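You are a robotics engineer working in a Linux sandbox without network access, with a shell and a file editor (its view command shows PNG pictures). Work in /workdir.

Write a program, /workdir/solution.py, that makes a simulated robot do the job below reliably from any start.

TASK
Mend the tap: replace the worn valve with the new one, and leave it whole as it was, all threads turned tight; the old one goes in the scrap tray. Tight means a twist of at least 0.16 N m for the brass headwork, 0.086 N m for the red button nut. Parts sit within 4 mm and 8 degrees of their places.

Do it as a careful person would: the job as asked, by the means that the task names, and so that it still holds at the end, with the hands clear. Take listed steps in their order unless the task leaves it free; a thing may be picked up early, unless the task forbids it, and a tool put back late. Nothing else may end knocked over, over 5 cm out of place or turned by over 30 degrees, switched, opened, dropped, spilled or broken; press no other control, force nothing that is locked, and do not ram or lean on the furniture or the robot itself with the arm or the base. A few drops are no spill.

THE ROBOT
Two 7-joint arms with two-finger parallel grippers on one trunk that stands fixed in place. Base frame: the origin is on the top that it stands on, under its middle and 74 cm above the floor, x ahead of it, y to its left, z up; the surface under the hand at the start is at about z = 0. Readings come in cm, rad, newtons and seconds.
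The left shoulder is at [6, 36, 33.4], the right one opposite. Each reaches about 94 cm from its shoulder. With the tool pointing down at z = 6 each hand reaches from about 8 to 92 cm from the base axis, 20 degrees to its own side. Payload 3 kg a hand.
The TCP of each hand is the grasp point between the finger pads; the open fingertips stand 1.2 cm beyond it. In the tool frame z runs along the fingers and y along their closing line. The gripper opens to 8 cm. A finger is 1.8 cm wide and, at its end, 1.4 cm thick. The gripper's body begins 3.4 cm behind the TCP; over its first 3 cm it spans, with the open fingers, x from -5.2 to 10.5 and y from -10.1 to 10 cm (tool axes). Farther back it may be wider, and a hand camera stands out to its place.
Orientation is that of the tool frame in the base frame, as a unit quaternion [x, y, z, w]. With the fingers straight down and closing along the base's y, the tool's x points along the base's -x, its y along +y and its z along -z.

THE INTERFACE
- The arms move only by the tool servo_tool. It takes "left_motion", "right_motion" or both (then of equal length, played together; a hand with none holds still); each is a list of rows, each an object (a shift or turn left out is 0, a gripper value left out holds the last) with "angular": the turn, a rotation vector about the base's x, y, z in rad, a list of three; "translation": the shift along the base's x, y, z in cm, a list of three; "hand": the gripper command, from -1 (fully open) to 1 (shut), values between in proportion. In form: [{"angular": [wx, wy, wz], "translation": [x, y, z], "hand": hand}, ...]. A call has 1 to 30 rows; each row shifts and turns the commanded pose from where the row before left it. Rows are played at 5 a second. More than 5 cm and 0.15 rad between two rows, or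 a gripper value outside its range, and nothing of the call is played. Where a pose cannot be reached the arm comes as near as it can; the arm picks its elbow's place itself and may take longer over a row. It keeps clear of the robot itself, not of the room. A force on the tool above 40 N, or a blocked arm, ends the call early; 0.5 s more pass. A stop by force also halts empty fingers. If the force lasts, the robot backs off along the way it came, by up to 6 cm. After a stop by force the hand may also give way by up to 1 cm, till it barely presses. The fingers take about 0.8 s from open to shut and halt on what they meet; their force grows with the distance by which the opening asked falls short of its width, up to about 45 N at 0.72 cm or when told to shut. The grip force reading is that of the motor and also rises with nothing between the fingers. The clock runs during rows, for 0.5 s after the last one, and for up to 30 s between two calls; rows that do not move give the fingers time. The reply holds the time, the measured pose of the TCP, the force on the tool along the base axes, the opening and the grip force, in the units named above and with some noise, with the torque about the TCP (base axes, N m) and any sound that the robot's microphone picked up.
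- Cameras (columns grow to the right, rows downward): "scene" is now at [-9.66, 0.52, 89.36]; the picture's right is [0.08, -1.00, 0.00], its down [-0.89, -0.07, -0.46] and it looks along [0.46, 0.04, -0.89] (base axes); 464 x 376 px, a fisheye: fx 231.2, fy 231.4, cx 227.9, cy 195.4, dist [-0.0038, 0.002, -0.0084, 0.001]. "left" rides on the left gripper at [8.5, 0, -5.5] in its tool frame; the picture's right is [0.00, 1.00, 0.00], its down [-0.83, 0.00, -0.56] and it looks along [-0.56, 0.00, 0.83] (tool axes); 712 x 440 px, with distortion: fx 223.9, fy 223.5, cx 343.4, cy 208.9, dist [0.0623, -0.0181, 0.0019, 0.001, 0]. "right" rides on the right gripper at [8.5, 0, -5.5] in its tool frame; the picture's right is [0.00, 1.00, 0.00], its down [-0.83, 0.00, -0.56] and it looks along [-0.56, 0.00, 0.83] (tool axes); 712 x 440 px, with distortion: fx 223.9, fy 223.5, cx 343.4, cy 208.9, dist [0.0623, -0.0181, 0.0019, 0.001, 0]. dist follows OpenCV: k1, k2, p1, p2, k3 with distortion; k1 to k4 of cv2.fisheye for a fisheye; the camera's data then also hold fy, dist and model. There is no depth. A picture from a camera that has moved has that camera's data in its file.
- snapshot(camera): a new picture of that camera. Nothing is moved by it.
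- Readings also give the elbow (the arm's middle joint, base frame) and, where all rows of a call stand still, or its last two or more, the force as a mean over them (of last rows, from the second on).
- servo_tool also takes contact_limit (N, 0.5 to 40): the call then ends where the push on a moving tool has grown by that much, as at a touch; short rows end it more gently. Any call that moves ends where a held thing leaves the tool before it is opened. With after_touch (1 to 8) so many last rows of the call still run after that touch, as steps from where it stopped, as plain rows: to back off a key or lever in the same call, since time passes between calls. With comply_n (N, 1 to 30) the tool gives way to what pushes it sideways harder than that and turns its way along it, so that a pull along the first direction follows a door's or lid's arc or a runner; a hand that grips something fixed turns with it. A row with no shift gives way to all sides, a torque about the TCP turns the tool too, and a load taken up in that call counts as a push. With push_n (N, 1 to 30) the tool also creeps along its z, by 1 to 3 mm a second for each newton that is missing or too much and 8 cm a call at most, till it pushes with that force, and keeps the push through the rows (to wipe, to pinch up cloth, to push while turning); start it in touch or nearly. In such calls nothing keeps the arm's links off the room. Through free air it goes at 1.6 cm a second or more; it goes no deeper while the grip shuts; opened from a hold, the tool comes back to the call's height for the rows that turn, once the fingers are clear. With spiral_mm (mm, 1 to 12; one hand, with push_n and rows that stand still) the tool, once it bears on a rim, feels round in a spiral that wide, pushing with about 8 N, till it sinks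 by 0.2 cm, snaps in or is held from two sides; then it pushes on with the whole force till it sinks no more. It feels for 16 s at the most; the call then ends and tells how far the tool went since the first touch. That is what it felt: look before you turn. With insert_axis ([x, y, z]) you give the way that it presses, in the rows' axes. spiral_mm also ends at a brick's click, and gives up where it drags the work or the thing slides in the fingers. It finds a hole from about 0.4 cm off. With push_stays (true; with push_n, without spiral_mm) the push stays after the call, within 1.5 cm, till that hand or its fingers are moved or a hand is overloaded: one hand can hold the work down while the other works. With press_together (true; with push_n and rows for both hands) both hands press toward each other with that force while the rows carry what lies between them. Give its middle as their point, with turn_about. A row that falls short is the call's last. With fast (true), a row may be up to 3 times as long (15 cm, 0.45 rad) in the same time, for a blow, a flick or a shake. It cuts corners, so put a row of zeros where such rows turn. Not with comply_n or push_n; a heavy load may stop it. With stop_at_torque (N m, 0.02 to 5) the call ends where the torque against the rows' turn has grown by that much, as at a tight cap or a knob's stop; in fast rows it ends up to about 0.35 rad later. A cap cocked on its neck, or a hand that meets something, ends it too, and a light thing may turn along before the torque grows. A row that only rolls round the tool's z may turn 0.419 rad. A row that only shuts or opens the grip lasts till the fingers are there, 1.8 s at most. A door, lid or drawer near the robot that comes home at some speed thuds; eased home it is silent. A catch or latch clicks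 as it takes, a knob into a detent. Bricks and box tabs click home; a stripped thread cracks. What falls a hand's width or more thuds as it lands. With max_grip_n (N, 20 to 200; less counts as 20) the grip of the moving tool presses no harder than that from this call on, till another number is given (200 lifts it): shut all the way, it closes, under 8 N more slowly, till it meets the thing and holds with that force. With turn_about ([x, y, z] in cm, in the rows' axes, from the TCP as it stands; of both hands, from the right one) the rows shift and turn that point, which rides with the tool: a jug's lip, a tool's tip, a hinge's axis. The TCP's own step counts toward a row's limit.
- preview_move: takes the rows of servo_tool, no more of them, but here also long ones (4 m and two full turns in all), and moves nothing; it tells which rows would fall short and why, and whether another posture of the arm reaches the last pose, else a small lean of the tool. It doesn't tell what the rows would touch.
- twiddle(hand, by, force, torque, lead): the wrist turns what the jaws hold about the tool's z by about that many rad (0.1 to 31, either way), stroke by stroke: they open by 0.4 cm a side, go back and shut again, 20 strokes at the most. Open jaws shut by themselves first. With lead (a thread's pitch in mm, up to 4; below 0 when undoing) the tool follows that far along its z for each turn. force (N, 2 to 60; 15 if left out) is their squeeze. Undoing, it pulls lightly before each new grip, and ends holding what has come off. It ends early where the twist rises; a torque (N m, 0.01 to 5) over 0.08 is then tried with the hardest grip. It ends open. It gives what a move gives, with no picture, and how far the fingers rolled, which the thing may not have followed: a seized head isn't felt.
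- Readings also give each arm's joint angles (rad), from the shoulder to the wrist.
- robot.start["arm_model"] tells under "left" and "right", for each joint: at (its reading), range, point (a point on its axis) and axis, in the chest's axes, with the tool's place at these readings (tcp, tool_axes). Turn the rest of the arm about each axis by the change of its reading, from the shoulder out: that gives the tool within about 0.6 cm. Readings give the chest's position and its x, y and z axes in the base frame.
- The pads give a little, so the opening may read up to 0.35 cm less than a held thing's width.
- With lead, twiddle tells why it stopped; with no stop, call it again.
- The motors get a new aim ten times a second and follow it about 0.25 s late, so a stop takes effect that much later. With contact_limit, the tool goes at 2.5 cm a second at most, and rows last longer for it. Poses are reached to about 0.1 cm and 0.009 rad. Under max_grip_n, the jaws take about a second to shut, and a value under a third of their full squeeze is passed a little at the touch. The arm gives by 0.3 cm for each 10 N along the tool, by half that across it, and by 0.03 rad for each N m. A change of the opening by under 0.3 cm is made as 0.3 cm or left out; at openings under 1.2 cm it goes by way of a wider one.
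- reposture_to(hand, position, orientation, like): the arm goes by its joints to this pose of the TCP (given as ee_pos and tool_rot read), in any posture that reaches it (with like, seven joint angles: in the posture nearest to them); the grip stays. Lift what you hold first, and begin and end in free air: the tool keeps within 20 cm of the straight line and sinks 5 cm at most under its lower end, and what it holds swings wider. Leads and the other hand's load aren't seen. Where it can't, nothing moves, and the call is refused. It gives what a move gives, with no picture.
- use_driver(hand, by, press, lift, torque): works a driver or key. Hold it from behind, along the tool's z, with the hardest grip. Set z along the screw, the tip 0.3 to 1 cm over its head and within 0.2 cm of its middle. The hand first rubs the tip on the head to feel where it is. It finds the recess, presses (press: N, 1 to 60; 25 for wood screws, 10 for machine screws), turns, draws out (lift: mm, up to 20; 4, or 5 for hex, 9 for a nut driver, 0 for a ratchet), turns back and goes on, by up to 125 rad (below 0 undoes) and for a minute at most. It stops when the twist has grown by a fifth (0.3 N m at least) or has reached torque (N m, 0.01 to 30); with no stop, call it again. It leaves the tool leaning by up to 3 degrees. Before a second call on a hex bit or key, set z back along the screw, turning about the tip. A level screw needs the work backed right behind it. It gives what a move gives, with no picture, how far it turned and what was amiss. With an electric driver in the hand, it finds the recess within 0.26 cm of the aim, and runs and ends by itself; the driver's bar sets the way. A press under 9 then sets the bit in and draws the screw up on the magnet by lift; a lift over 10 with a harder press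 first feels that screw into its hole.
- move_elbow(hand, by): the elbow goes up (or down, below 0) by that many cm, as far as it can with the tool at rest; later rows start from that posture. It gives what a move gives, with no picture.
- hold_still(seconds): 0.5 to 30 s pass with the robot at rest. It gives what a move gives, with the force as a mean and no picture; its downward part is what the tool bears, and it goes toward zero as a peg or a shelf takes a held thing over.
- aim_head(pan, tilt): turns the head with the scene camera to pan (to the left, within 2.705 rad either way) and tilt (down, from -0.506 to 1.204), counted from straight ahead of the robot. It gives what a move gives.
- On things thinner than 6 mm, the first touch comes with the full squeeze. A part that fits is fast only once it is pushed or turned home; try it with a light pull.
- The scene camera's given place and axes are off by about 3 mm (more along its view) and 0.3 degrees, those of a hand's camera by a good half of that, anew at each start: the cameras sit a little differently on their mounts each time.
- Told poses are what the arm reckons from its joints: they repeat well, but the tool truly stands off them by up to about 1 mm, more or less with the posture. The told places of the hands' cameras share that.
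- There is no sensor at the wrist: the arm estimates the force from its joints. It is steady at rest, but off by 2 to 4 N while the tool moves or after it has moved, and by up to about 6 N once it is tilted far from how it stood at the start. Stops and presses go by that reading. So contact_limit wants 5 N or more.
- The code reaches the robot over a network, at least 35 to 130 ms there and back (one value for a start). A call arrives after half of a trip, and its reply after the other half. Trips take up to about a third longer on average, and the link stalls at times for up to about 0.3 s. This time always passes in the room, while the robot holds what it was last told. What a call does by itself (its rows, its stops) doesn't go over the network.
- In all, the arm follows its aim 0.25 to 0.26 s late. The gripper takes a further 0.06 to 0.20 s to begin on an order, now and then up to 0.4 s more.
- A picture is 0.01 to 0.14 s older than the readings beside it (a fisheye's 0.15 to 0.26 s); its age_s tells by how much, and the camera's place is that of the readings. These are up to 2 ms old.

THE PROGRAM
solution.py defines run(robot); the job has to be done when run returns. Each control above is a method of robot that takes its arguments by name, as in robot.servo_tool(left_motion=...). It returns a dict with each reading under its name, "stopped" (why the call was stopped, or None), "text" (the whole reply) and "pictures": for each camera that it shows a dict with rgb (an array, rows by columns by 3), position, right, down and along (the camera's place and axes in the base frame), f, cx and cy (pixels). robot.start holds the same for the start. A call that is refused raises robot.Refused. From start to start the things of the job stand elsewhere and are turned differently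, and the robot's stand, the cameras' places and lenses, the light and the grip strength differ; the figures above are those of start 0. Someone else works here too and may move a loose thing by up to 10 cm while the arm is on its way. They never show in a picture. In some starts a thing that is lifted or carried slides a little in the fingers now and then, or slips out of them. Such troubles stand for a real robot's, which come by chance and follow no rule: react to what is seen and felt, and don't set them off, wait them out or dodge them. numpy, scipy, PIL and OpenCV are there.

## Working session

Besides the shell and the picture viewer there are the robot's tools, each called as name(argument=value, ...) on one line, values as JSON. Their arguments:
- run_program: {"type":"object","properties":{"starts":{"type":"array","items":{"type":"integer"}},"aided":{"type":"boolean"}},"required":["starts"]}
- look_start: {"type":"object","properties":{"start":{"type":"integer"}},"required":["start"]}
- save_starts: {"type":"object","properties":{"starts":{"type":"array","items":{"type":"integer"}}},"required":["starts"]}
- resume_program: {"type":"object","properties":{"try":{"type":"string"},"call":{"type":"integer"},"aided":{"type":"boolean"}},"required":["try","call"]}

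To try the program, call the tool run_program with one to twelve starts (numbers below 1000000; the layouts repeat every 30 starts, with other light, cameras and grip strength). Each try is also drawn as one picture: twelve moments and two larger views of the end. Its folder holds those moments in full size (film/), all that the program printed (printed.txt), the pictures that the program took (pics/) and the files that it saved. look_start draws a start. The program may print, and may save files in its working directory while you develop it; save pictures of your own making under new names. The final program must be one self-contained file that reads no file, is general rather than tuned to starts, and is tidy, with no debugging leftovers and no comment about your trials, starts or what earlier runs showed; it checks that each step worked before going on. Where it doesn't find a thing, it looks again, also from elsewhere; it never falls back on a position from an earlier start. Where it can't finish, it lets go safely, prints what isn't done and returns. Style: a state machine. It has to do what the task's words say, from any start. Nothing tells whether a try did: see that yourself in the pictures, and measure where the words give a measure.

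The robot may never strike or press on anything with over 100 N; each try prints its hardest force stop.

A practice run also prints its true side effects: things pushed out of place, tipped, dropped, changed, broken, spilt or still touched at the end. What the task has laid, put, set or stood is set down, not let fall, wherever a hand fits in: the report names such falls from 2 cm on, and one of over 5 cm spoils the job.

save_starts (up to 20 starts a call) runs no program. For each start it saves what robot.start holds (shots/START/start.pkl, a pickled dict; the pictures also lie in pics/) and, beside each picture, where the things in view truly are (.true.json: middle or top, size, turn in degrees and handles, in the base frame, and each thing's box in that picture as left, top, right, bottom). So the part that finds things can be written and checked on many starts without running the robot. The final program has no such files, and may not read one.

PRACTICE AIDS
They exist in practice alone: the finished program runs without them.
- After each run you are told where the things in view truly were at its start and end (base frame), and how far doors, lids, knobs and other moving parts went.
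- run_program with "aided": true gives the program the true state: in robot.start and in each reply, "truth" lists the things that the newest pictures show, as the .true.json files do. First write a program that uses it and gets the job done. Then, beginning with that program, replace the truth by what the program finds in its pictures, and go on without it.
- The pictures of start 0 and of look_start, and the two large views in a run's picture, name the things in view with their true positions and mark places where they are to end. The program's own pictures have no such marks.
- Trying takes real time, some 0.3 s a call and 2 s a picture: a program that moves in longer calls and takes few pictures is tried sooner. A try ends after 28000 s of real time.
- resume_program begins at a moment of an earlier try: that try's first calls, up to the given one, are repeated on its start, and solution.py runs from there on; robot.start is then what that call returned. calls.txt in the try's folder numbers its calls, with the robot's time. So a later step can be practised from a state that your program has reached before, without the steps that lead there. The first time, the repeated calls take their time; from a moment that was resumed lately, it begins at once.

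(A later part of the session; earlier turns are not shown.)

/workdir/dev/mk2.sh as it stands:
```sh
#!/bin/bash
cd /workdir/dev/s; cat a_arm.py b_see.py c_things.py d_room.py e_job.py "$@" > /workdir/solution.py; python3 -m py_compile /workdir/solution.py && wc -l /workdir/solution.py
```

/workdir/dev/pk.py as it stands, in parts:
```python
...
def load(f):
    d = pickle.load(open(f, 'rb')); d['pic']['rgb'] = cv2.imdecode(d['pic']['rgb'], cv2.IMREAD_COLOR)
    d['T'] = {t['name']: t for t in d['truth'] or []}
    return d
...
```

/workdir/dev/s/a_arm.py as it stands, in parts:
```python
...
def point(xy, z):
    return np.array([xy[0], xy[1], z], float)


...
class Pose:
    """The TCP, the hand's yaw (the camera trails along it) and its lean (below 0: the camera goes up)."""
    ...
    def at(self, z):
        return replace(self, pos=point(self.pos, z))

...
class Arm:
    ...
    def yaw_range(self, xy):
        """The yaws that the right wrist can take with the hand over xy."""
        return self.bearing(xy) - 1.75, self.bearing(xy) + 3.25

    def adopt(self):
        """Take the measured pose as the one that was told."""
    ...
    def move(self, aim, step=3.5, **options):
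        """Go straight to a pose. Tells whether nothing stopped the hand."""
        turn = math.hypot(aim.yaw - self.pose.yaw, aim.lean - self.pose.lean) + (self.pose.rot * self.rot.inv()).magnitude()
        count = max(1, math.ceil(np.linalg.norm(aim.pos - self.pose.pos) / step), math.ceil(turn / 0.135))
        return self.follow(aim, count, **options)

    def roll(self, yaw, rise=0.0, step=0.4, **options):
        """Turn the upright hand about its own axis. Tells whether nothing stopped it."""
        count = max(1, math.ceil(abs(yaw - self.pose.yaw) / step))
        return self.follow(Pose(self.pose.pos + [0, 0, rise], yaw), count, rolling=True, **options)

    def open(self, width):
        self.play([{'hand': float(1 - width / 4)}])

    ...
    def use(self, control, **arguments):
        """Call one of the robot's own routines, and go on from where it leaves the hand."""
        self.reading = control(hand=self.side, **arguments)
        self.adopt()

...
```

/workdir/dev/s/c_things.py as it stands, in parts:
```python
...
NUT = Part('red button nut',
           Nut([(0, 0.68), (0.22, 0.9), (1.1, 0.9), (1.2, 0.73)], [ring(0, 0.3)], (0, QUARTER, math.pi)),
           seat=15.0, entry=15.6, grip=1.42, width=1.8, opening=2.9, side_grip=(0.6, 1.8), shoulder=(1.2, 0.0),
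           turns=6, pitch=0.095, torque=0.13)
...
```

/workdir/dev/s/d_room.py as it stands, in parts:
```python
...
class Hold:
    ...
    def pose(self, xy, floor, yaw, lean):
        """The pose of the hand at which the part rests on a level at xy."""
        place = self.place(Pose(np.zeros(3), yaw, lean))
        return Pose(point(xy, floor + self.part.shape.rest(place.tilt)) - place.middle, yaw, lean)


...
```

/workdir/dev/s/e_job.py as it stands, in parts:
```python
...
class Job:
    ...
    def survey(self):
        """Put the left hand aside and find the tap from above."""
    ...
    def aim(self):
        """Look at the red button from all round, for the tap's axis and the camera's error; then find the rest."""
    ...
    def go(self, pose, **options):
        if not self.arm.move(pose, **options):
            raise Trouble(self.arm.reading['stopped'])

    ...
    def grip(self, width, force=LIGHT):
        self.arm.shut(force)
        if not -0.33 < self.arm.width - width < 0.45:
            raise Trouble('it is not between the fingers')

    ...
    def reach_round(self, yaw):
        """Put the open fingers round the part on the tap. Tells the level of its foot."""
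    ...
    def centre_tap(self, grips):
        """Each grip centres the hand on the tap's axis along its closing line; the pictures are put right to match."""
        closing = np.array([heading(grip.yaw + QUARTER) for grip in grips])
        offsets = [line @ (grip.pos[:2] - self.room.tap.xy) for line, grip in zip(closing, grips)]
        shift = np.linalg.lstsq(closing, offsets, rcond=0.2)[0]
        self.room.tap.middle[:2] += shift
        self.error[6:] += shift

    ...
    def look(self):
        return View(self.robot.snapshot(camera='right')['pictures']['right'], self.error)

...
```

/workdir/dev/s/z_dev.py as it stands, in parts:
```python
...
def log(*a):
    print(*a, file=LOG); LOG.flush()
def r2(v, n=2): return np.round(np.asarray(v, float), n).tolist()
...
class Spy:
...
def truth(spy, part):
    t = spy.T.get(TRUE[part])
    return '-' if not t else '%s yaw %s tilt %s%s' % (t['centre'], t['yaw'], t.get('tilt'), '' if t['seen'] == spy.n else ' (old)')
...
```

run_program(starts=[44,33,7,18,5], aided=true)

```text
start 44: the program ran to its end; ended at 381 s after 261 calls; force stops 0; side effects: tp head is still touched; picture: runs/027_start44/film.png
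truly, at the start (base frame, cm): pillar tap middle [27.9, 20.2, 4.8], turned -66.0 degrees; bell cover middle [29.3, 20.8, 11.0], turned -66.0 degrees; black spindle collar middle [29.3, 20.8, 13.1], turned -66.0 degrees; cross handle middle [29.3, 20.8, 14.4], turned -66.0 degrees; red button nut middle [29.3, 20.8, 15.6], turned -66.0 degrees; scrap top [23.1, -11.4, 0.4], turned -102.0 degrees; tap leaflet middle [42.5, 58.7, 13.3], turned -91.0 degrees; orange t-shirt middle [54.3, 18.9, 3.6], its own corners (two of the hem, then the upper outer ends) [[46.4, 18.5, 0.5], [53.6, 19.3, 0.5], [59.2, 9.1, 0.5], [48.8, 26.6, 0.5]], the middle of its top edge [62.7, 16.6, 0.9], 21% lying open; white washing tub middle [54.0, 18.0, 4.5], turned -90.0 degrees; spares board middle [22.0, 42.0, 0.5], turned -90.0 degrees
truly, at the end (base frame, cm): pillar tap middle [27.9, 20.2, 4.8], turned -66.0 degrees; new valve middle [22.0, 42.0, 2.6], turned -90.0 degrees; bell cover middle [46.4, -9.2, 1.5], turned -68.0 degrees; black spindle collar middle [25.3, 4.8, 0.6], turned -67.0 degrees; cross handle middle [37.3, -7.2, 0.7], turned -96.0 degrees; brass headwork middle [29.3, 20.8, 12.3], turned -57.0 degrees; red button nut middle [31.5, 6.8, 0.6], turned 27.0 degrees; scrap top [23.1, -11.4, 0.4], turned -102.0 degrees; spares board middle [22.0, 42.0, 0.5], turned -90.0 degrees; orange t-shirt middle [54.3, 18.9, 3.6], its own corners (two of the hem, then the upper outer ends) [[46.4, 18.5, 0.5], [53.6, 19.3, 0.5], [59.2, 9.1, 0.5], [48.8, 26.6, 0.5]], the middle of its top edge [62.7, 16.6, 0.9], 21% lying open; white washing tub middle [54.0, 18.0, 4.5], turned -90.0 degrees; scrap tray middle [23.1, -11.4, 1.3], turned -102.0 degrees; tap leaflet middle [42.5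, 58.7, 13.3], turned -91.0 degrees
Traceback (most recent call last):
  File "solution.py", line 1399, in run
    stroke('loosen', 200, 0.6, push=20, h=3.45)
    ~~~~~~^^^^^^^^^^^^^^^^^^^^^^^^^^^^^^^^^^^^^
  File "solution.py", line 1381, in stroke
    job.grip(part.width, force)
    ~~~~~~~~^^^^^^^^^^^^^^^^^^^
  File "solution.py", line 1077, in grip
    raise Trouble('it is not between the fingers')
<run_path>.Trouble: it is not between the fingers

start 33: the program ran to its end; ended at 344 s after 223 calls; force stops 0; side effects: tp head is still touched; picture: runs/027_start33/film.png
truly, at the start (base frame, cm): pillar tap middle [25.1, 14.5, 4.8], turned -17.0 degrees; new valve middle [27.7, 30.8, 1.7], turned 120.0 degrees; bell cover middle [25.5, 15.9, 11.0], turned -17.0 degrees; cross handle middle [25.5, 15.9, 14.4], turned -17.0 degrees; scrap top [34.6, -17.1, 0.4], turned -98.0 degrees; tap leaflet middle [53.5, 50.9, 13.3], turned -90.0 degrees; orange t-shirt middle [64.3, 13.9, 3.6], its own corners (two of the hem, then the upper outer ends) [[56.4, 13.5, 0.5], [63.6, 14.3, 0.5], [69.2, 4.1, 0.5], [58.8, 21.6, 0.5]], the middle of its top edge [72.7, 11.6, 0.9], 21% lying open; white washing tub middle [64.0, 13.0, 4.5], turned -90.0 degrees; scrap tray middle [34.6, -17.1, 1.3], turned -98.0 degrees
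truly, at the end (base frame, cm): pillar tap middle [25.1, 14.5, 4.8], turned -17.0 degrees; new valve middle [27.7, 30.8, 1.7], turned 120.0 degrees; bell cover middle [28.7, -1.9, 1.5], turned -17.0 degrees; black spindle collar middle [40.6, 18.0, 0.6], turned 13.0 degrees; brass headwork middle [25.5, 15.9, 12.3], turned -15.0 degrees; red button nut middle [39.7, 12.0, 0.6], turned 97.0 degrees; scrap top [34.6, -17.1, 0.4], turned -98.0 degrees; spares board middle [32.0, 37.0, 0.5], turned -90.0 degrees; scrap tray middle [34.6, -17.1, 1.3], turned -98.0 degrees; white washing tub middle [64.0, 13.0, 4.5], turned -90.0 degrees; orange t-shirt middle [64.3, 13.9, 3.6], its own corners (two of the hem, then the upper outer ends) [[56.4, 13.5, 0.5], [63.6, 14.3, 0.5], [69.2, 4.1, 0.5], [58.8, 21.6, 0.5]], the middle of its top edge [72.7, 11.6, 0.9], 21% lying open; tap leaflet middle [53.5, 50.9, 13.3], turned -90.0 degrees
Traceback (most recent call last):
  File "solution.py", line 1395, in run
    stroke('tighten', 200, -0.8, h=3.45)
    ~~~~~~^^^^^^^^^^^^^^^^^^^^^^^^^^^^^^
  File "solution.py", line 1381, in stroke
    job.grip(part.width, force)
    ~~~~~~~~^^^^^^^^^^^^^^^^^^^
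  File "solution.py", line 1077, in grip
    raise Trouble('it is not between the fingers')
<run_path>.Trouble: it is not between the fingers

start 7: the program ran to its end; ended at 453 s after 355 calls; force stops 1, the hardest at 40 N; side effects: none; picture: runs/027_start7/film.png
truly, at the start (base frame, cm): pillar tap middle [21.9, 17.0, 4.8], turned -138.0 degrees; new valve middle [22.4, 36.5, 2.6], turned -86.0 degrees; bell cover middle [22.9, 15.9, 11.0], turned -138.0 degrees; cross handle middle [22.9, 15.9, 14.4], turned -138.0 degrees; scrap top [24.3, -15.3, 0.4], turned -73.0 degrees; tap leaflet middle [42.1, 54.0, 13.3], turned -90.0 degrees; orange t-shirt middle [54.3, 13.9, 3.6], its own corners (two of the hem, then the upper outer ends) [[46.4, 13.5, 0.5], [53.6, 14.3, 0.5], [59.2, 4.1, 0.5], [48.8, 21.6, 0.5]], the middle of its top edge [62.7, 11.6, 0.9], 21% lying open; white washing tub middle [54.0, 13.0, 4.5], turned -90.0 degrees; spares board middle [22.4, 36.5, 0.5], turned -86.0 degrees
truly, at the end (base frame, cm): pillar tap middle [21.9, 17.0, 4.8], turned -138.0 degrees; new valve middle [22.4, 36.5, 2.6], turned -86.0 degrees; bell cover middle [31.9, -2.2, 1.5], turned -163.0 degrees; black spindle collar middle [25.9, 0.9, 0.6], turned -137.0 degrees; cross handle middle [37.9, -13.2, 0.7], turned -138.0 degrees; brass headwork middle [22.9, 15.9, 12.3], turned -138.0 degrees; red button nut middle [30.8, 4.8, 0.6], turned -131.0 degrees; scrap top [24.3, -15.3, 0.4], turned -73.0 degrees; spares board middle [22.4, 36.5, 0.5], turned -86.0 degrees; orange t-shirt middle [54.3, 13.9, 3.6], its own corners (two of the hem, then the upper outer ends) [[46.4, 13.5, 0.5], [53.6, 14.3, 0.5], [59.2, 4.1, 0.5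], [48.8, 21.6, 0.5]], the middle of its top edge [62.7, 11.6, 0.9], 21% lying open; white washing tub middle [54.0, 13.0, 4.5], turned -90.0 degrees; scrap tray middle [24.3, -15.3, 1.3], turned -73.0 degrees; tap leaflet middle [42.1, 54.0, 13.3], turned -90.0 degrees

start 18: the program ran to its end; ended at 476 s after 355 calls; force stops 0; side effects: none; picture: runs/027_start18/film.png
truly, at the start (base frame, cm): pillar tap middle [18.2, 9.6, 4.8], turned -112.0 degrees; bell cover middle [19.5, 9.0, 11.0], turned -112.0 degrees; cross handle middle [19.5, 9.0, 14.4], turned -112.0 degrees; scrap top [26.0, -21.1, 0.4], turned -85.0 degrees; tap leaflet middle [43.4, 47.7, 13.3], turned -90.0 degrees; orange t-shirt middle [54.3, 8.9, 3.6], its own corners (two of the hem, then the upper outer ends) [[46.4, 8.5, 0.5], [53.6, 9.3, 0.5], [59.2, -0.9, 0.5], [48.8, 16.6, 0.5]], the middle of its top edge [62.7, 6.6, 0.9], 21% lying open; white washing tub middle [54.0, 8.0, 4.5], turned -90.0 degrees
truly, at the end (base frame, cm): pillar tap middle [18.2, 9.6, 4.8], turned -112.0 degrees; new valve middle [22.0, 32.0, 2.6], turned -90.0 degrees; bell cover middle [47.6, -19.0, 1.5], turned -112.0 degrees; cross handle middle [24.6, -6.1, 0.7], turned -112.0 degrees; brass headwork middle [19.5, 9.0, 12.3], turned -112.0 degrees; red button nut middle [30.7, 0.0, 0.6], turned -100.0 degrees; spares board middle [22.0, 32.0, 0.5], turned -90.0 degrees; scrap tray middle [26.0, -21.1, 1.3], turned -85.0 degrees; tap leaflet middle [43.4, 47.7, 13.3], turned -90.0 degrees; orange t-shirt middle [54.3, 8.9, 3.6], its own corners (two of the hem, then the upper outer ends) [[46.4, 8.5, 0.5], [53.6, 9.3, 0.5], [59.2, -0.9, 0.5], [48.8, 16.6, 0.5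]], the middle of its top edge [62.7, 6.6, 0.9], 21% lying open; white washing tub middle [54.0, 8.0, 4.5], turned -90.0 degrees

start 5: the program ran to its end; ended at 500 s after 356 calls; force stops 1, the hardest at 40 N; side effects: none; picture: runs/027_start5/film.png
truly, at the start (base frame, cm): pillar tap middle [22.3, 16.1, 4.8], turned -70.0 degrees; new valve middle [22.0, 37.0, 2.6], turned -90.0 degrees; bell cover middle [23.7, 16.6, 11.0], turned -70.0 degrees; cross handle middle [23.7, 16.6, 14.4], turned -70.0 degrees; scrap top [26.4, -18.3, 0.4], turned -87.0 degrees; orange t-shirt middle [54.3, 13.9, 3.6], its own corners (two of the hem, then the upper outer ends) [[46.4, 13.5, 0.5], [53.6, 14.3, 0.5], [59.2, 4.1, 0.5], [48.8, 21.6, 0.5]], the middle of its top edge [62.7, 11.6, 0.9], 21% lying open; white washing tub middle [54.0, 13.0, 4.5], turned -90.0 degrees; tap leaflet middle [43.4, 51.0, 13.3], turned -89.0 degrees
truly, at the end (base frame, cm): pillar tap middle [22.3, 16.0, 4.8], turned -70.0 degrees; new valve middle [22.0, 37.0, 2.6], turned -90.0 degrees; bell cover middle [46.7, -13.3, 1.5], turned -73.0 degrees; cross handle middle [25.7, -1.3, 0.7], turned -70.0 degrees; brass headwork middle [23.7, 16.5, 12.3], turned -70.0 degrees; red button nut middle [30.7, 4.6, 0.6], turned -61.0 degrees; scrap top [26.4, -18.3, 0.4], turned -87.0 degrees; spares board middle [22.0, 37.0, 0.5], turned -90.0 degrees; orange t-shirt middle [54.3, 13.9, 3.6], its own corners (two of the hem, then the upper outer ends) [[46.4, 13.5, 0.5], [53.6, 14.3, 0.5], [59.2, 4.1, 0.5], [48.8, 21.6, 0.5]], the middle of its top edge [62.7, 11.6, 0.9], 21% lying open; white washing tub middle [54.0, 13.0, 4.5], turned -90.0 degrees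; tap leaflet middle [43.4, 51.0, 13.3], turned -89.0 degrees; scrap tray middle [26.4, -18.3, 1.3], turned -87.0 degrees
```

```bash
cd /workdir; for s in 44 33 7 18 5; do echo == $s; grep "^   \(S\|yaw0\|TROU\)" runs/027_start$s/log.txt | cut -c1-200; done
```

```text
== 44
   yaw0 [29.3, 20.8, 12.3] yaw -66.0 tilt 0
   S loosen force 200 g 47.5 push 0 Fz 3.1 z 3.59 3.72 by 1.0 twist [-0.19, -0.19, -0.18] ] yaw -44.0 tilt 0 []
   S loosen force 200 g 47.8 push 0 Fz 1.7 z 3.58 3.73 by 0.5 twist [0.02, 0.01, 0.0] ] yaw -15.0 tilt 0 []
   S tighten force 22 g 22.2 push 0 Fz 1.5 z 3.58 3.7 by -2.2 twist [-0.14, -0.14, -0.15] ] yaw -56.0 tilt 0 []
   S tighten force 30 g 26.6 push 0 Fz 2.3 z 3.59 3.7 by -0.8 twist [-0.05, -0.06, -0.07] ] yaw -56.0 tilt 0 []
   S tighten force 200 g 48.0 push 0 Fz 2.7 z 3.67 3.7 by -0.8 twist [0.11, 0.12, 0.11] ] yaw -66.0 tilt 0 []
   S tighten force 200 g 47.9 push 0 Fz 3.2 z 3.61 3.74 by -1.6 twist [0.31, 0.31, 0.24] ] yaw -66.0 tilt 0 []
   S tighten force 200 g 47.9 push 0 Fz 2.0 z 3.42 3.54 by -0.8 twist [0.2, 0.18, 0.14] ] yaw -66.0 tilt 0 []
   S tighten force 200 g 48.0 push 10 Fz 10.1 z 3.4 3.43 by -0.8 twist [0.16, 0.14, 0.11] ] yaw -66.0 tilt 0 []
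   S tighten force 200 g 47.9 push 20 Fz 18.4 z 3.49 3.44 by -0.8 twist [0.22, 0.16, 0.16] ] yaw -66.0 tilt 0 []
== 33
   yaw0 [25.5, 15.9, 12.3] yaw -17.0 tilt 0
   S loosen force 200 g 40.9 push 0 Fz 3.3 z 3.59 3.63 by 1.0 twist [-0.03, -0.06, -0.05] ] yaw 36.0 tilt 0 []
   S loosen force 200 g 41.1 push 0 Fz 0.2 z 3.64 3.64 by 0.5 twist [0.04, 0.05, 0.05] ] yaw 65.0 tilt 0 []
   S tighten force 22 g 18.6 push 0 Fz -0.5 z 3.64 3.71 by -2.2 twist [-0.16, -0.15, -0.15] ] yaw -1.0 tilt 0 []
   S tighten force 30 g 23.4 push 0 Fz 3.2 z 3.69 3.71 by -0.8 twist [0.04, 0.03, 0.02] ] yaw -15.0 tilt 0 []
   S tighten force 200 g 40.5 push 0 Fz 1.1 z 3.6 3.65 by -0.8 twist [0.01, -0.01, -0.03] ] yaw -17.0 tilt 0 []
   S tighten force 200 g 40.7 push 0 Fz 4.1 z 3.57 3.68 by -1.6 twist [0.25, 0.25, 0.23] ] yaw -17.0 tilt 0 []
== 7
   yaw0 [22.9, 15.9, 12.3] yaw -138.0 tilt 0
   S loosen force 200 g 40.3 push 0 Fz -0.9 z 3.56 3.61 by 1.0 twist [0.02, 0.01, 0.0] ] yaw -83.0 tilt 0 []
   S loosen force 200 g 39.4 push 0 Fz 4.5 z 3.55 3.63 by 0.5 twist [0.01, 0.0, 0.0] ] yaw -54.0 tilt 0 []
   S tighten force 22 g 19.2 push 0 Fz 0.5 z 3.59 3.64 by -2.2 twist [0.08, 0.07, 0.07] ] yaw -127.0 tilt 0 []
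   S tighten force 30 g 26.9 push 0 Fz 2.2 z 3.68 3.67 by -0.8 twist [0.24, 0.22, 0.22] ] yaw -130.0 tilt 0 []
   S tighten force 200 g 40.2 push 0 Fz 1.1 z 3.52 3.68 by -0.8 twist [0.01, 0.01, -0.01] ] yaw -138.0 tilt 0 []
   S tighten force 200 g 39.9 push 0 Fz 2.4 z 3.62 3.71 by -1.6 twist [0.18, 0.17, 0.15] ] yaw -138.0 tilt 0 []
   S tighten force 200 g 39.8 push 0 Fz 2.3 z 3.42 3.52 by -0.8 twist [-0.06, -0.06, -0.06] ] yaw -138.0 tilt 0 []
   S tighten force 200 g 39.9 push 10 Fz 9.7 z 3.46 3.43 by -0.8 twist [0.04, -0.05, -0.05] ] yaw -138.0 tilt 0 []
   S tighten force 200 g 39.9 push 20 Fz 18.9 z 3.48 3.43 by -0.8 twist [0.02, 0.01, 0.0] ] yaw -138.0 tilt 0 []
   S loosen force 200 g 40.1 push 20 Fz 21.5 z 3.45 3.42 by 0.6 twist [-0.26, -0.23, -0.23] ] yaw -137.0 tilt 0 []
   S loosen force 200 g 40.3 push 0 Fz -0.7 z 3.63 3.65 by 1.0 twist [0.02, -0.01, -0.03] ] yaw -83.0 tilt 0 []
   S loosen force 200 g 39.5 push 0 Fz 0.6 z 3.52 3.55 by 0.5 twist [0.02, 0.03, 0.02] ] yaw -54.0 tilt 0 []
   S tighten force 22 g 20.0 push 0 Fz 2.2 z 3.65 3.7 by -2.2 twist [0.04, 0.0, -0.01] ] yaw -128.0 tilt 0 []
   S tighten force 30 g 26.4 push 0 Fz 1.6 z 3.67 3.69 by -0.8 twist [0.22, 0.19, 0.16] ] yaw -130.0 tilt 0 []
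   S tighten force 200 g 40.0 push 0 Fz 2.8 z 3.58 3.66 by -0.8 twist [-0.02, -0.04, -0.06] ] yaw -138.0 tilt 0 []
   S tighten force 200 g 39.9 push 0 Fz 2.2 z 3.58 3.7 by -1.6 twist [0.18, 0.16, 0.16] ] yaw -138.0 tilt 0 []
   S tighten force 200 g 39.9 push 0 Fz -0.2 z 3.46 3.56 by -0.8 twist [0.0, -0.02, -0.02] ] yaw -138.0 tilt 0 []
== 18
   yaw0 [19.5, 9.0, 12.3] yaw -112.0 tilt 0
   S loosen force 200 g 47.1 push 0 Fz 1.9 z 3.59 3.73 by 1.0 twist [-0.01, -0.03, -0.07]  yaw -82.0 tilt 0 []
   S loosen force 200 g 47.2 push 0 Fz 0.6 z 3.7 3.69 by 0.5 twist [-0.03, -0.04, -0.04]  yaw -53.0 tilt 0 []
   S tighten force 22 g 22.1 push 0 Fz 2.5 z 3.54 3.63 by -2.2 twist [-0.03, -0.02, -0.03]  yaw -102.0 tilt 0 []
   S tighten force 30 g 26.1 push 0 Fz 1.0 z 3.6 3.67 by -0.8 twist [-0.02, -0.03, -0.02]  yaw -105.0 tilt 0 []
   S tighten force 200 g 47.0 push 0 Fz 2.4 z 3.6 3.68 by -0.8 twist [0.16, 0.13, 0.14]  yaw -112.0 tilt 0 []
   S tighten force 200 g 47.4 push 0 Fz 2.8 z 3.58 3.71 by -1.6 twist [0.05, 0.03, 0.01]  yaw -112.0 tilt 0 []
   S tighten force 200 g 47.3 push 0 Fz 3.4 z 3.48 3.55 by -0.8 twist [0.16, 0.16, 0.14]  yaw -112.0 tilt 0 []
   S tighten force 200 g 46.5 push 10 Fz 10.7 z 3.52 3.46 by -0.8 twist [0.28, 0.27, 0.24]  yaw -112.0 tilt 0 []
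   S tighten force 200 g 47.0 push 20 Fz 17.0 z 3.4 3.44 by -0.8 twist [0.21, 0.19, 0.21]  yaw -112.0 tilt 0 []
   S loosen force 200 g 47.0 push 20 Fz 22.1 z 3.46 3.45 by 0.6 twist [-0.18, -0.14, -0.16]  yaw -93.0 tilt 0 []
   S loosen force 200 g 47.2 push 0 Fz -0.1 z 3.69 3.73 by 1.0 twist [-0.01, -0.03, -0.01]  yaw -35.0 tilt 0 []
   S loosen force 200 g 47.0 push 0 Fz 0.3 z 3.58 3.6 by 0.5 twist [-0.02, 0.04, 0.03]  yaw -6.0 tilt 0 []
   S tighten force 22 g 24.0 push 0 Fz 0.6 z 3.6 3.63 by -2.2 twist [-0.08, -0.12, -0.13]  yaw -98.0 tilt 0 []
   S tighten force 30 g 26.8 push 0 Fz 0.1 z 3.53 3.61 by -0.8 twist [0.01, -0.05, -0.03]  yaw -105.0 tilt 0 []
   S tighten force 200 g 46.9 push 0 Fz 2.3 z 3.62 3.71 by -0.8 twist [0.13, 0.11, 0.11]  yaw -112.0 tilt 0 []
   S tighten force 200 g 47.2 push 0 Fz 2.5 z 3.71 3.77 by -1.6 twist [0.05, 0.05, 0.03]  yaw -112.0 tilt 0 []
   S tighten force 200 g 47.1 push 0 Fz 2.8 z 3.5 3.55 by -0.8 twist [0.27, 0.24, 0.21]  yaw -112.0 tilt 0 []
== 5
   yaw0 [23.7, 16.6, 12.3] yaw -70.0 tilt 0
   S loosen force 200 g 49.7 push 0 Fz 2.9 z 3.61 3.69 by 1.0 twist [0.0, -0.01, -0.01] ] yaw -40.0 tilt 0 []
   S loosen force 200 g 50.1 push 0 Fz 3.6 z 3.71 3.72 by 0.5 twist [-0.02, -0.03, -0.03] ] yaw -8.0 tilt 0 []
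   S tighten force 22 g 19.7 push 0 Fz 2.8 z 3.58 3.65 by -2.2 twist [0.01, 0.01, 0.03] ] yaw -56.0 tilt 0 []
   S tighten force 30 g 30.7 push 0 Fz -1.5 z 3.6 3.78 by -0.8 twist [0.04, 0.04, 0.04] ] yaw -57.0 tilt 0 []
   S tighten force 200 g 49.6 push 0 Fz 3.0 z 3.64 3.71 by -0.8 twist [0.42, 0.42, 0.38] ] yaw -70.0 tilt 0 []
   S tighten force 200 g 49.8 push 0 Fz 3.1 z 3.52 3.7 by -1.6 twist [0.09, 0.09, 0.1] ] yaw -70.0 tilt 0 []
   S tighten force 200 g 50.3 push 0 Fz 2.4 z 3.47 3.56 by -0.8 twist [0.34, 0.34, 0.28] ] yaw -70.0 tilt 0 []
   S tighten force 200 g 50.3 push 10 Fz 9.3 z 3.43 3.46 by -0.8 twist [0.3, 0.26, 0.23] ] yaw -70.0 tilt 0 []
   S tighten force 200 g 49.9 push 20 Fz 19.7 z 3.43 3.44 by -0.8 twist [0.27, 0.3, 0.25] ] yaw -70.0 tilt 0 []
   S loosen force 200 g 50.0 push 20 Fz 19.1 z 3.39 3.46 by 0.6 twist [-0.18, -0.16, -0.12] ] yaw -51.0 tilt 0 []
   S loosen force 200 g 50.4 push 0 Fz 2.6 z 3.62 3.65 by 1.0 twist [-0.02, -0.03, -0.02] ] yaw 6.0 tilt 0 []
   S loosen force 200 g 50.0 push 0 Fz 0.1 z 3.58 3.6 by 0.5 twist [0.0, 0.0, 0.03] ] yaw 35.0 tilt 0 []
   S tighten force 22 g 20.8 push 0 Fz 1.5 z 3.59 3.7 by -2.2 twist [0.34, 0.31, 0.3] ] yaw -57.0 tilt 0 []
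   S tighten force 30 g 31.0 push 0 Fz 3.1 z 3.57 3.7 by -0.8 twist [0.16, 0.15, 0.15] ] yaw -59.0 tilt 0 []
   S tighten force 200 g 49.7 push 0 Fz 2.9 z 3.59 3.72 by -0.8 twist [0.3, 0.32, 0.26] ] yaw -70.0 tilt 0 []
   S tighten force 200 g 50.2 push 0 Fz 3.8 z 3.57 3.74 by -1.6 twist [-0.06, -0.07, -0.08] ] yaw -70.0 tilt 0 []
   S tighten force 200 g 50.1 push 0 Fz 3.4 z 3.42 3.67 by -0.8 twist [0.29, 0.27, 0.26] ] yaw -70.0 tilt 0 []
```

```bash
cd /workdir; cat > dev/s/x1.py <<'EOF'


def run(robot):
    spy = Spy(robot); job = spy.job = Job(spy); arm = job.arm; room = job.room
    Job.check_tap = lambda s: None
    try:
        job.survey(); job.aim()
        part = NUT
        def centre(z):
            for _ in range(2):
                arm.adopt(); arm.move(Pose(point(room.tap.xy, z), arm.pose.yaw))
        mid = float(np.mean(arm.yaw_range(room.tap.xy)))
        job.reach_round(mid); job.look(); log('   yaw0', truth(spy, part))
        def yaws():
            job.go(arm.pose.at(arm.pose.pos[2] + 3)); job.look(); job.go(arm.pose.at(arm.pose.pos[2] - 3), step=0.5, contact_limit=9)
            return spy.T['red button nut']['yaw'], spy.T['cross handle']['yaw']
        grips = []
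        def stroke(name, force, by, **k):
            arm.roll(mid - by / 2); centre(part.seat + part.grip)
            job.grip(part.width, force); grips.append(Pose(arm.measured, arm.pose.yaw))
            arm.roll(mid + by / 2, step=0.1, **k); grips.append(Pose(arm.measured, arm.pose.yaw))
            rd = arm.reading; y = arm.pose.yaw
            arm.open(part.opening); 
            if len(grips) < 5: job.centre_tap(grips)
            log('   S', name, 'force', force, 'g', rd['right_grip_force'], 'by', by, k, 'got', r2(y - mid + by / 2), yaws(), [l for l in rd['text'].split('\n') if 'heard' in l])
        def tw(force, torque):
            arm.roll(mid); centre(part.seat + part.grip)
            arm.use(spy.twiddle, by=4.0, force=force, torque=torque); rd = arm.reading; arm.open(part.opening)
            log('   S twiddle', force, torque, rd['stopped'], [l for l in rd['text'].split('\n') if l.startswith(('heard', 'fingers', 'strokes'))], yaws())
        stroke('loosen', 200, 2.4)
        tw(32, 0.1)
        stroke('loosen', 200, 2.4)
        tw(32, 0.13)
        stroke('loosen', 200, 2.4)
        stroke('tighten', 32, -4.0, stop_at_torque=0.12)
        stroke('tighten', 32, -4.0, stop_at_torque=0.12)
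        stroke('tighten', 32, -1.5)
        stroke('tighten', 32, -1.5)
        stroke('tighten', 32, -4.5)
        for _ in range(2): stroke('tighten', 200, -1.5)
        for _ in range(2): stroke('tighten', 200, -4.5)
        job.go(arm.pose.at(22))
    except Exception:
        log(traceback.format_exc()); print(traceback.format_exc()[-900:])
EOF
dev/mk2.sh z_dev.py x1.py
```

```text
1404 /workdir/solution.py
```

run_program(starts=[44,33,7,18,5], aided=true)

```text
start 44: the program ran to its end; ended at 267 s after 156 calls; force stops 0; side effects: none; picture: runs/028_start44/film.png
truly, at the start (base frame, cm): pillar tap middle [27.9, 20.2, 4.8], turned -66.0 degrees; bell cover middle [29.3, 20.8, 11.0], turned -66.0 degrees; black spindle collar middle [29.3, 20.8, 13.1], turned -66.0 degrees; cross handle middle [29.3, 20.8, 14.4], turned -66.0 degrees; red button nut middle [29.3, 20.8, 15.6], turned -66.0 degrees; scrap top [23.1, -11.4, 0.4], turned -102.0 degrees; tap leaflet middle [42.5, 58.7, 13.3], turned -91.0 degrees; orange t-shirt middle [54.3, 18.9, 3.6], its own corners (two of the hem, then the upper outer ends) [[46.4, 18.5, 0.5], [53.6, 19.3, 0.5], [59.2, 9.1, 0.5], [48.8, 26.6, 0.5]], the middle of its top edge [62.7, 16.6, 0.9], 21% lying open; white washing tub middle [54.0, 18.0, 4.5], turned -90.0 degrees; spares board middle [22.0, 42.0, 0.5], turned -90.0 degrees
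truly, at the end (base frame, cm): pillar tap middle [27.9, 20.2, 4.8], turned -66.0 degrees; new valve middle [22.0, 42.0, 2.6], turned -90.0 degrees; bell cover middle [29.3, 20.8, 11.0], turned -66.0 degrees; black spindle collar middle [29.3, 20.8, 13.1], turned -66.0 degrees; cross handle middle [29.3, 20.8, 14.4], turned -67.0 degrees; red button nut middle [29.3, 20.8, 15.6], turned -113.0 degrees; scrap top [23.1, -11.4, 0.4], turned -102.0 degrees; orange t-shirt middle [54.3, 18.9, 3.6], its own corners (two of the hem, then the upper outer ends) [[46.4, 18.5, 0.5], [53.6, 19.3, 0.5], [59.2, 9.1, 0.5], [48.8, 26.6, 0.5]], the middle of its top edge [62.7, 16.6, 0.9], 21% lying open; spares board middle [22.0, 42.0, 0.5], turned -90.0 degrees; white washing tub middle [54.0, 18.0, 4.5], turned -90.0 degrees; tap leaflet middle [42.5, 58.7, 13.3], turned -91.0 degrees; scrap tray middle [23.1, -11.4, 1.3], turned -102.0 degrees

start 33: the program ran to its end; ended at 278 s after 155 calls; force stops 0; side effects: none; picture: runs/028_start33/film.png
truly, at the start (base frame, cm): pillar tap middle [25.1, 14.5, 4.8], turned -17.0 degrees; new valve middle [27.7, 30.8, 1.7], turned 120.0 degrees; bell cover middle [25.5, 15.9, 11.0], turned -17.0 degrees; cross handle middle [25.5, 15.9, 14.4], turned -17.0 degrees; scrap top [34.6, -17.1, 0.4], turned -98.0 degrees; tap leaflet middle [53.5, 50.9, 13.3], turned -90.0 degrees; orange t-shirt middle [64.3, 13.9, 3.6], its own corners (two of the hem, then the upper outer ends) [[56.4, 13.5, 0.5], [63.6, 14.3, 0.5], [69.2, 4.1, 0.5], [58.8, 21.6, 0.5]], the middle of its top edge [72.7, 11.6, 0.9], 21% lying open; white washing tub middle [64.0, 13.0, 4.5], turned -90.0 degrees; scrap tray middle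 [34.6, -17.1, 1.3], turned -98.0 degrees
truly, at the end (base frame, cm): pillar tap middle [25.1, 14.5, 4.8], turned -17.0 degrees; new valve middle [27.7, 30.8, 1.7], turned 120.0 degrees; bell cover middle [25.5, 15.9, 11.0], turned -17.0 degrees; black spindle collar middle [25.5, 15.9, 13.1], turned -17.0 degrees; cross handle middle [25.5, 15.9, 14.4], turned -18.0 degrees; red button nut middle [25.5, 15.9, 15.6], turned -62.0 degrees; scrap top [34.6, -17.1, 0.4], turned -98.0 degrees; spares board middle [32.0, 37.0, 0.5], turned -90.0 degrees; scrap tray middle [34.6, -17.1, 1.3], turned -98.0 degrees; tap leaflet middle [53.5, 50.9, 13.3], turned -90.0 degrees; orange t-shirt middle [64.3, 13.9, 3.6], its own corners (two of the hem, then the upper outer ends) [[56.4, 13.5, 0.5], [63.6, 14.3, 0.5], [69.2, 4.1, 0.5], [58.8, 21.6, 0.5]], the middle of its top edge [72.7, 11.6, 0.9], 21% lying open; white washing tub middle [64.0, 13.0, 4.5], turned -90.0 degrees

start 7: the program ran to its end; ended at 262 s after 155 calls; force stops 0; side effects: none; picture: runs/028_start7/film.png
truly, at the start (base frame, cm): pillar tap middle [21.9, 17.0, 4.8], turned -138.0 degrees; new valve middle [22.4, 36.5, 2.6], turned -86.0 degrees; bell cover middle [22.9, 15.9, 11.0], turned -138.0 degrees; cross handle middle [22.9, 15.9, 14.4], turned -138.0 degrees; scrap top [24.3, -15.3, 0.4], turned -73.0 degrees; tap leaflet middle [42.1, 54.0, 13.3], turned -90.0 degrees; orange t-shirt middle [54.3, 13.9, 3.6], its own corners (two of the hem, then the upper outer ends) [[46.4, 13.5, 0.5], [53.6, 14.3, 0.5], [59.2, 4.1, 0.5], [48.8, 21.6, 0.5]], the middle of its top edge [62.7, 11.6, 0.9], 21% lying open; white washing tub middle [54.0, 13.0, 4.5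], turned -90.0 degrees; spares board middle [22.4, 36.5, 0.5], turned -86.0 degrees
truly, at the end (base frame, cm): pillar tap middle [21.9, 17.0, 4.8], turned -138.0 degrees; new valve middle [22.4, 36.5, 2.6], turned -86.0 degrees; bell cover middle [22.9, 15.9, 11.0], turned -138.0 degrees; black spindle collar middle [22.9, 15.9, 13.1], turned -138.0 degrees; cross handle middle [22.9, 15.9, 14.4], turned -139.0 degrees; red button nut middle [22.9, 15.9, 15.6], turned 180.0 degrees; scrap top [24.3, -15.3, 0.4], turned -73.0 degrees; spares board middle [22.4, 36.5, 0.5], turned -86.0 degrees; orange t-shirt middle [54.3, 13.9, 3.6], its own corners (two of the hem, then the upper outer ends) [[46.4, 13.5, 0.5], [53.6, 14.3, 0.5], [59.2, 4.1, 0.5], [48.8, 21.6, 0.5]], the middle of its top edge [62.7, 11.6, 0.9], 21% lying open; white washing tub middle [54.0, 13.0, 4.5], turned -90.0 degrees; scrap tray middle [24.3, -15.3, 1.3], turned -73.0 degrees; tap leaflet middle [42.1, 54.0, 13.3], turned -90.0 degrees

start 18: the program ran to its end; ended at 252 s after 155 calls; force stops 0; side effects: none; picture: runs/028_start18/film.png
truly, at the start (base frame, cm): pillar tap middle [18.2, 9.6, 4.8], turned -112.0 degrees; bell cover middle [19.5, 9.0, 11.0], turned -112.0 degrees; cross handle middle [19.5, 9.0, 14.4], turned -112.0 degrees; scrap top [26.0, -21.1, 0.4], turned -85.0 degrees; tap leaflet middle [43.4, 47.7, 13.3], turned -90.0 degrees; orange t-shirt middle [54.3, 8.9, 3.6], its own corners (two of the hem, then the upper outer ends) [[46.4, 8.5, 0.5], [53.6, 9.3, 0.5], [59.2, -0.9, 0.5], [48.8, 16.6, 0.5]], the middle of its top edge [62.7, 6.6, 0.9], 21% lying open; white washing tub middle [54.0, 8.0, 4.5], turned -90.0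 degrees
truly, at the end (base frame, cm): pillar tap middle [18.2, 9.6, 4.8], turned -112.0 degrees; new valve middle [22.0, 32.0, 2.6], turned -90.0 degrees; bell cover middle [19.6, 9.0, 11.0], turned -112.0 degrees; black spindle collar middle [19.6, 9.0, 13.1], turned -112.0 degrees; cross handle middle [19.5, 9.0, 14.4], turned -113.0 degrees; red button nut middle [19.5, 9.0, 15.6], turned -158.0 degrees; scrap top [26.0, -21.1, 0.4], turned -85.0 degrees; spares board middle [22.0, 32.0, 0.5], turned -90.0 degrees; scrap tray middle [26.0, -21.1, 1.3], turned -85.0 degrees; tap leaflet middle [43.4, 47.7, 13.3], turned -90.0 degrees; orange t-shirt middle [54.3, 8.9, 3.6], its own corners (two of the hem, then the upper outer ends) [[46.4, 8.5, 0.5], [53.6, 9.3, 0.5], [59.2, -0.9, 0.5], [48.8, 16.6, 0.5]], the middle of its top edge [62.7, 6.6, 0.9], 21% lying open; white washing tub middle [54.0, 8.0, 4.5], turned -90.0 degrees

start 5: the program ran to its end; ended at 261 s after 155 calls; force stops 0; side effects: none; picture: runs/028_start5/film.png
truly, at the start (base frame, cm): pillar tap middle [22.3, 16.1, 4.8], turned -70.0 degrees; new valve middle [22.0, 37.0, 2.6], turned -90.0 degrees; bell cover middle [23.7, 16.6, 11.0], turned -70.0 degrees; cross handle middle [23.7, 16.6, 14.4], turned -70.0 degrees; scrap top [26.4, -18.3, 0.4], turned -87.0 degrees; orange t-shirt middle [54.3, 13.9, 3.6], its own corners (two of the hem, then the upper outer ends) [[46.4, 13.5, 0.5], [53.6, 14.3, 0.5], [59.2, 4.1, 0.5], [48.8, 21.6, 0.5]], the middle of its top edge [62.7, 11.6, 0.9], 21% lying open; white washing tub middle [54.0, 13.0, 4.5], turned -90.0 degrees; tap leaflet middle [43.4, 51.0, 13.3], turned -89.0 degrees
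truly, at the end (base frame, cm): pillar tap middle [22.3, 16.1, 4.8], turned -70.0 degrees; new valve middle [22.0, 37.0, 2.6], turned -90.0 degrees; bell cover middle [23.7, 16.6, 11.0], turned -70.0 degrees; black spindle collar middle [23.7, 16.6, 13.1], turned -70.0 degrees; cross handle middle [23.7, 16.6, 14.4], turned -70.0 degrees; red button nut middle [23.7, 16.6, 15.6], turned -119.0 degrees; scrap top [26.4, -18.3, 0.4], turned -87.0 degrees; spares board middle [22.0, 37.0, 0.5], turned -90.0 degrees; orange t-shirt middle [54.3, 13.9, 3.6], its own corners (two of the hem, then the upper outer ends) [[46.4, 13.5, 0.5], [53.6, 14.3, 0.5], [59.2, 4.1, 0.5], [48.8, 21.6, 0.5]], the middle of its top edge [62.7, 11.6, 0.9], 21% lying open; white washing tub middle [54.0, 13.0, 4.5], turned -90.0 degrees; tap leaflet middle [43.4, 51.0, 13.3], turned -89.0 degrees; scrap tray middle [26.4, -18.3, 1.3], turned -87.0 degrees
```

```bash
cd /workdir; for s in 44 33 7 18 5; do echo == $s; grep "^   \(S\|yaw0\|TROU\)" runs/028_start$s/log.txt | cut -c1-200; done
```

```text
== 44
   yaw0 [29.3, 20.8, 15.6] yaw -66.0 tilt 0
   S loosen force 200 g 48.3 by 2.4 {} got 2.4 (71.0, -66.0) []
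   S twiddle 32 0.1 the twist at the wrist rose to the torque asked for ['fingers rolled: 1.78', 'strokes: 3'] (-67.0, -66.0)
   S loosen force 200 g 48.3 by 2.4 {} got 2.4 (71.0, -66.0) []
   S twiddle 32 0.13 the twist at the wrist rose to the torque asked for ['fingers rolled: 2.496', 'strokes: 4'] (-77.0, -66.0)
   S loosen force 200 g 47.8 by 2.4 {} got 2.4 (54.0, -66.0) []
   S tighten force 32 g 27.0 by -4.0 {'stop_at_torque': 0.12} got -2.27 (-68.0, -66.0) []
   S tighten force 32 g 28.3 by -4.0 {'stop_at_torque': 0.12} got -0.05 (-72.0, -66.0) []
   S tighten force 32 g 27.5 by -1.5 {} got -1.5 (-88.0, -67.0) []
   S tighten force 32 g 27.6 by -1.5 {} got -1.5 (-88.0, -67.0) []
   S tighten force 32 g 27.7 by -4.5 {} got -4.5 (-90.0, -67.0) []
   S tighten force 200 g 48.0 by -1.5 {} got -1.5 (-107.0, -67.0) []
   S tighten force 200 g 48.1 by -1.5 {} got -1.5 (-109.0, -67.0) []
   S tighten force 200 g 47.6 by -4.5 {} got -4.5 (-111.0, -67.0) []
   S tighten force 200 g 48.5 by -4.5 {} got -4.5 (-113.0, -67.0) []
== 33
   yaw0 [25.5, 15.9, 15.6] yaw -17.0 tilt 0
   S loosen force 200 g 41.2 by 2.4 {} got 2.4 (121.0, -17.0) []
   S twiddle 32 0.1 the twist at the wrist rose to the torque asked for ['fingers rolled: 2.496', 'strokes: 4'] (-16.0, -17.0)
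   S loosen force 200 g 41.0 by 2.4 {} got 2.4 (122.0, -17.0) []
   S twiddle 32 0.13 the twist at the wrist rose to the torque asked for ['fingers rolled: 2.513', 'strokes: 4'] (-22.0, -17.0)
   S loosen force 200 g 41.0 by 2.4 {} got 2.4 (115.0, -17.0) []
   S tighten force 32 g 31.9 by -4.0 {'stop_at_torque': 0.12} got -0.12 (108.0, -17.0) []
   S tighten force 32 g 30.5 by -4.0 {'stop_at_torque': 0.12} got -0.08 (103.0, -17.0) []
   S tighten force 32 g 31.3 by -1.5 {} got -1.5 (17.0, -17.0) []
   S tighten force 32 g 32.8 by -1.5 {} got -1.5 (-41.0, -17.0) []
   S tighten force 32 g 32.4 by -4.5 {} got -4.5 (-47.0, -17.0) []
   S tighten force 200 g 41.2 by -1.5 {} got -1.5 (-56.0, -17.0) []
   S tighten force 200 g 41.0 by -1.5 {} got -1.5 (-57.0, -17.0) []
   S tighten force 200 g 41.3 by -4.5 {} got -4.5 (-60.0, -17.0) []
   S tighten force 200 g 41.0 by -4.5 {} got -4.5 (-62.0, -18.0) []
== 7
   yaw0 [22.9, 15.9, 15.6] yaw -138.0 tilt 0
   S loosen force 200 g 39.8 by 2.4 {} got 2.4 (0.0, -138.0) []
   S twiddle 32 0.1 the twist at the wrist rose to the torque asked for ['fingers rolled: 1.798', 'strokes: 3'] (-136.0, -138.0)
   S loosen force 200 g 40.3 by 2.4 {} got 2.4 (2.0, -138.0) []
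   S twiddle 32 0.13 the twist at the wrist rose to the torque asked for ['fingers rolled: 2.513', 'strokes: 4'] (-149.0, -138.0)
   S loosen force 200 g 39.9 by 2.4 {} got 2.4 (-13.0, -138.0) []
   S tighten force 32 g 31.8 by -4.0 {'stop_at_torque': 0.12} got -0.17 (-22.0, -138.0) []
   S tighten force 32 g 29.6 by -4.0 {'stop_at_torque': 0.12} got -2.69 (-156.0, -138.0) []
   S tighten force 32 g 30.9 by -1.5 {} got -1.5 (-162.0, -138.0) []
   S tighten force 32 g 29.9 by -1.5 {} got -1.5 (-163.0, -138.0) []
   S tighten force 32 g 31.4 by -4.5 {} got -4.5 (-169.0, -138.0) []
   S tighten force 200 g 40.0 by -1.5 {} got -1.5 (-172.0, -138.0) []
   S tighten force 200 g 39.7 by -1.5 {} got -1.5 (-173.0, -138.0) []
   S tighten force 200 g 40.2 by -4.5 {} got -4.5 (-178.0, -139.0) []
   S tighten force 200 g 39.8 by -4.5 {} got -4.5 (180.0, -139.0) []
== 18
   yaw0 [19.5, 9.0, 15.6] yaw -112.0 tilt 0
   S loosen force 200 g 47.1 by 2.4 {} got 2.4 (24.0, -112.0) []
   S twiddle 32 0.1 the twist at the wrist rose to the torque asked for ['fingers rolled: 1.798', 'strokes: 3'] (-119.0, -112.0)
   S loosen force 200 g 47.3 by 2.4 {} got 2.4 (20.0, -112.0) []
   S twiddle 32 0.13 the twist at the wrist rose to the torque asked for ['fingers rolled: 1.78', 'strokes: 3'] (-121.0, -112.0)
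   S loosen force 200 g 47.3 by 2.4 {} got 2.4 (18.0, -112.0) []
   S tighten force 32 g 30.9 by -4.0 {'stop_at_torque': 0.12} got -0.27 (2.0, -112.0) []
   S tighten force 32 g 31.0 by -4.0 {'stop_at_torque': 0.12} got -0.28 (-14.0, -112.0) []
   S tighten force 32 g 30.9 by -1.5 {} got -1.5 (-100.0, -112.0) []
   S tighten force 32 g 25.7 by -1.5 {} got -1.5 (-127.0, -112.0) []
   S tighten force 32 g 27.7 by -4.5 {} got -4.5 (-135.0, -112.0) []
   S tighten force 200 g 46.7 by -1.5 {} got -1.5 (-146.0, -112.0) []
   S tighten force 200 g 46.8 by -1.5 {} got -1.5 (-148.0, -112.0) []
   S tighten force 200 g 47.1 by -4.5 {} got -4.5 (-155.0, -113.0) []
   S tighten force 200 g 46.1 by -4.5 {} got -4.5 (-158.0, -113.0) []
== 5
   yaw0 [23.7, 16.6, 15.6] yaw -70.0 tilt 0
   S loosen force 200 g 50.2 by 2.4 {} got 2.4 (67.0, -70.0) []
   S twiddle 32 0.1 the twist at the wrist rose to the torque asked for ['fingers rolled: 1.78', 'strokes: 3'] (-70.0, -70.0)
   S loosen force 200 g 50.1 by 2.4 {} got 2.4 (67.0, -70.0) []
   S twiddle 32 0.13 the twist at the wrist rose to the torque asked for ['fingers rolled: 1.798', 'strokes: 3'] (-70.0, -70.0)
   S loosen force 200 g 50.3 by 2.4 {} got 2.4 (67.0, -70.0) []
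   S tighten force 32 g 27.4 by -4.0 {'stop_at_torque': 0.12} got -0.11 (60.0, -70.0) []
   S tighten force 32 g 27.5 by -4.0 {'stop_at_torque': 0.12} got -0.12 (55.0, -70.0) []
   S tighten force 32 g 27.3 by -1.5 {} got -1.5 (-31.0, -70.0) []
   S tighten force 32 g 27.0 by -1.5 {} got -1.5 (-88.0, -70.0) []
   S tighten force 32 g 31.4 by -4.5 {} got -4.5 (-92.0, -70.0) []
   S tighten force 200 g 49.7 by -1.5 {} got -1.5 (-112.0, -70.0) []
   S tighten force 200 g 49.7 by -1.5 {} got -1.5 (-114.0, -70.0) []
   S tighten force 200 g 50.0 by -4.5 {} got -4.5 (-116.0, -70.0) []
   S tighten force 200 g 49.9 by -4.5 {} got -4.5 (-119.0, -70.0) []
```

```bash
cd /workdir; ls shots | tr '\n' ' '; python3 - <<'EOF'
import json,glob,math
for s in range(30):
    T={}
    for f in glob.glob('/workdir/shots/%d/pics/*.true.json'%s):
        d=json.load(open(f)); 
        for t in (d if isinstance(d,list) else d.get('things',d.get('truth',[]))): T[t['name']]=t
    g=lambda n:(T[n].get('centre') or T[n].get('top')) if n in T else None
    v,b=g('new valve'),g('spares board')
    print(s,'valve',v,'board',b and b[:2],'tap',g('bell cover') and g('bell cover')[:2], v and 'dL %.1f dR %.1f'%(math.hypot(v[0]-6,v[1]-36),math.hypot(v[0]-6,v[1]+36)))
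EOF
```

```text
0 1 10 11 12 13 14 15 16 17 18 19 2 20 21 22 23 24 25 26 27 28 29 3 4 5 6 7 8 9 0 valve [27.3, 26.7, 2.6] board [27.3, 26.7] tap [22.5, 7.6] dL 23.2 dR 66.2
1 valve None board [22.0, 37.0] tap [21.5, 12.8] None
2 valve [27.0, 42.0, 2.6] board [27.0, 42.0] tap [24.3, 9.3] dL 21.8 dR 80.8
3 valve [27.7, 30.8, 1.7] board [32.0, 37.0] tap [25.5, 15.9] dL 22.3 dR 70.2
4 valve None board [22.7, 35.0] tap [30.8, 14.6] None
5 valve [22.0, 37.0, 2.6] board None tap [23.7, 16.6] dL 16.0 dR 74.7
6 valve [22.0, 32.0, 2.6] board [22.0, 32.0] tap [18.7, 15.9] dL 16.5 dR 69.9
7 valve [22.4, 36.5, 2.6] board [22.4, 36.5] tap [22.9, 15.9] dL 16.4 dR 74.3
8 valve [27.0, 42.0, 2.6] board [27.0, 42.0] tap [27.5, 16.7] dL 21.8 dR 80.8
9 valve [22.0, 37.0, 2.6] board [22.0, 37.0] tap [20.4, 13.7] dL 16.0 dR 74.7
10 valve [32.0, 32.0, 2.6] board [32.0, 32.0] tap [33.9, 6.1] dL 26.3 dR 72.8
11 valve [27.5, 41.2, 2.6] board [27.5, 41.2] tap [26.8, 22.9] dL 22.1 dR 80.1
12 valve None board None tap [20.2, 10.0] None
13 valve [27.0, 37.0, 2.6] board [27.0, 37.0] tap [21.2, 18.4] dL 21.0 dR 76.0
14 valve None board [22.0, 42.0] tap [29.3, 20.8] None
15 valve [32.0, 37.0, 2.6] board [32.0, 37.0] tap [23.5, 12.6] dL 26.0 dR 77.5
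16 valve None board None tap [18.7, 7.7] None
17 valve [22.0, 32.0, 2.6] board [22.0, 32.0] tap [33.1, 15.3] dL 16.5 dR 69.9
18 valve None board None tap [19.5, 9.0] None
19 valve None board None tap [21.5, 3.8] None
20 valve None board None tap [23.9, 11.2] None
21 valve None board None tap [23.9, 6.4] None
22 valve None board None tap [23.1, 11.6] None
23 valve None board None tap [20.7, -6.0] None
24 valve None board [27.0, 32.3] tap [32.8, 7.7] None
25 valve None board None tap [19.2, 4.5] None
26 valve [32.3, 40.4, 2.6] board [32.3, 40.4] tap [31.2, 9.5] dL 26.7 dR 80.8
27 valve None board None tap [30.2, 9.9] None
28 valve [32.0, 37.0, 2.6] board [32.0, 37.0] tap [23.8, 21.7] dL 26.0 dR 77.5
29 valve [27.3, 35.5, 2.6] board [27.3, 35.5] tap [36.4, 15.8] dL 21.3 dR 74.6
```

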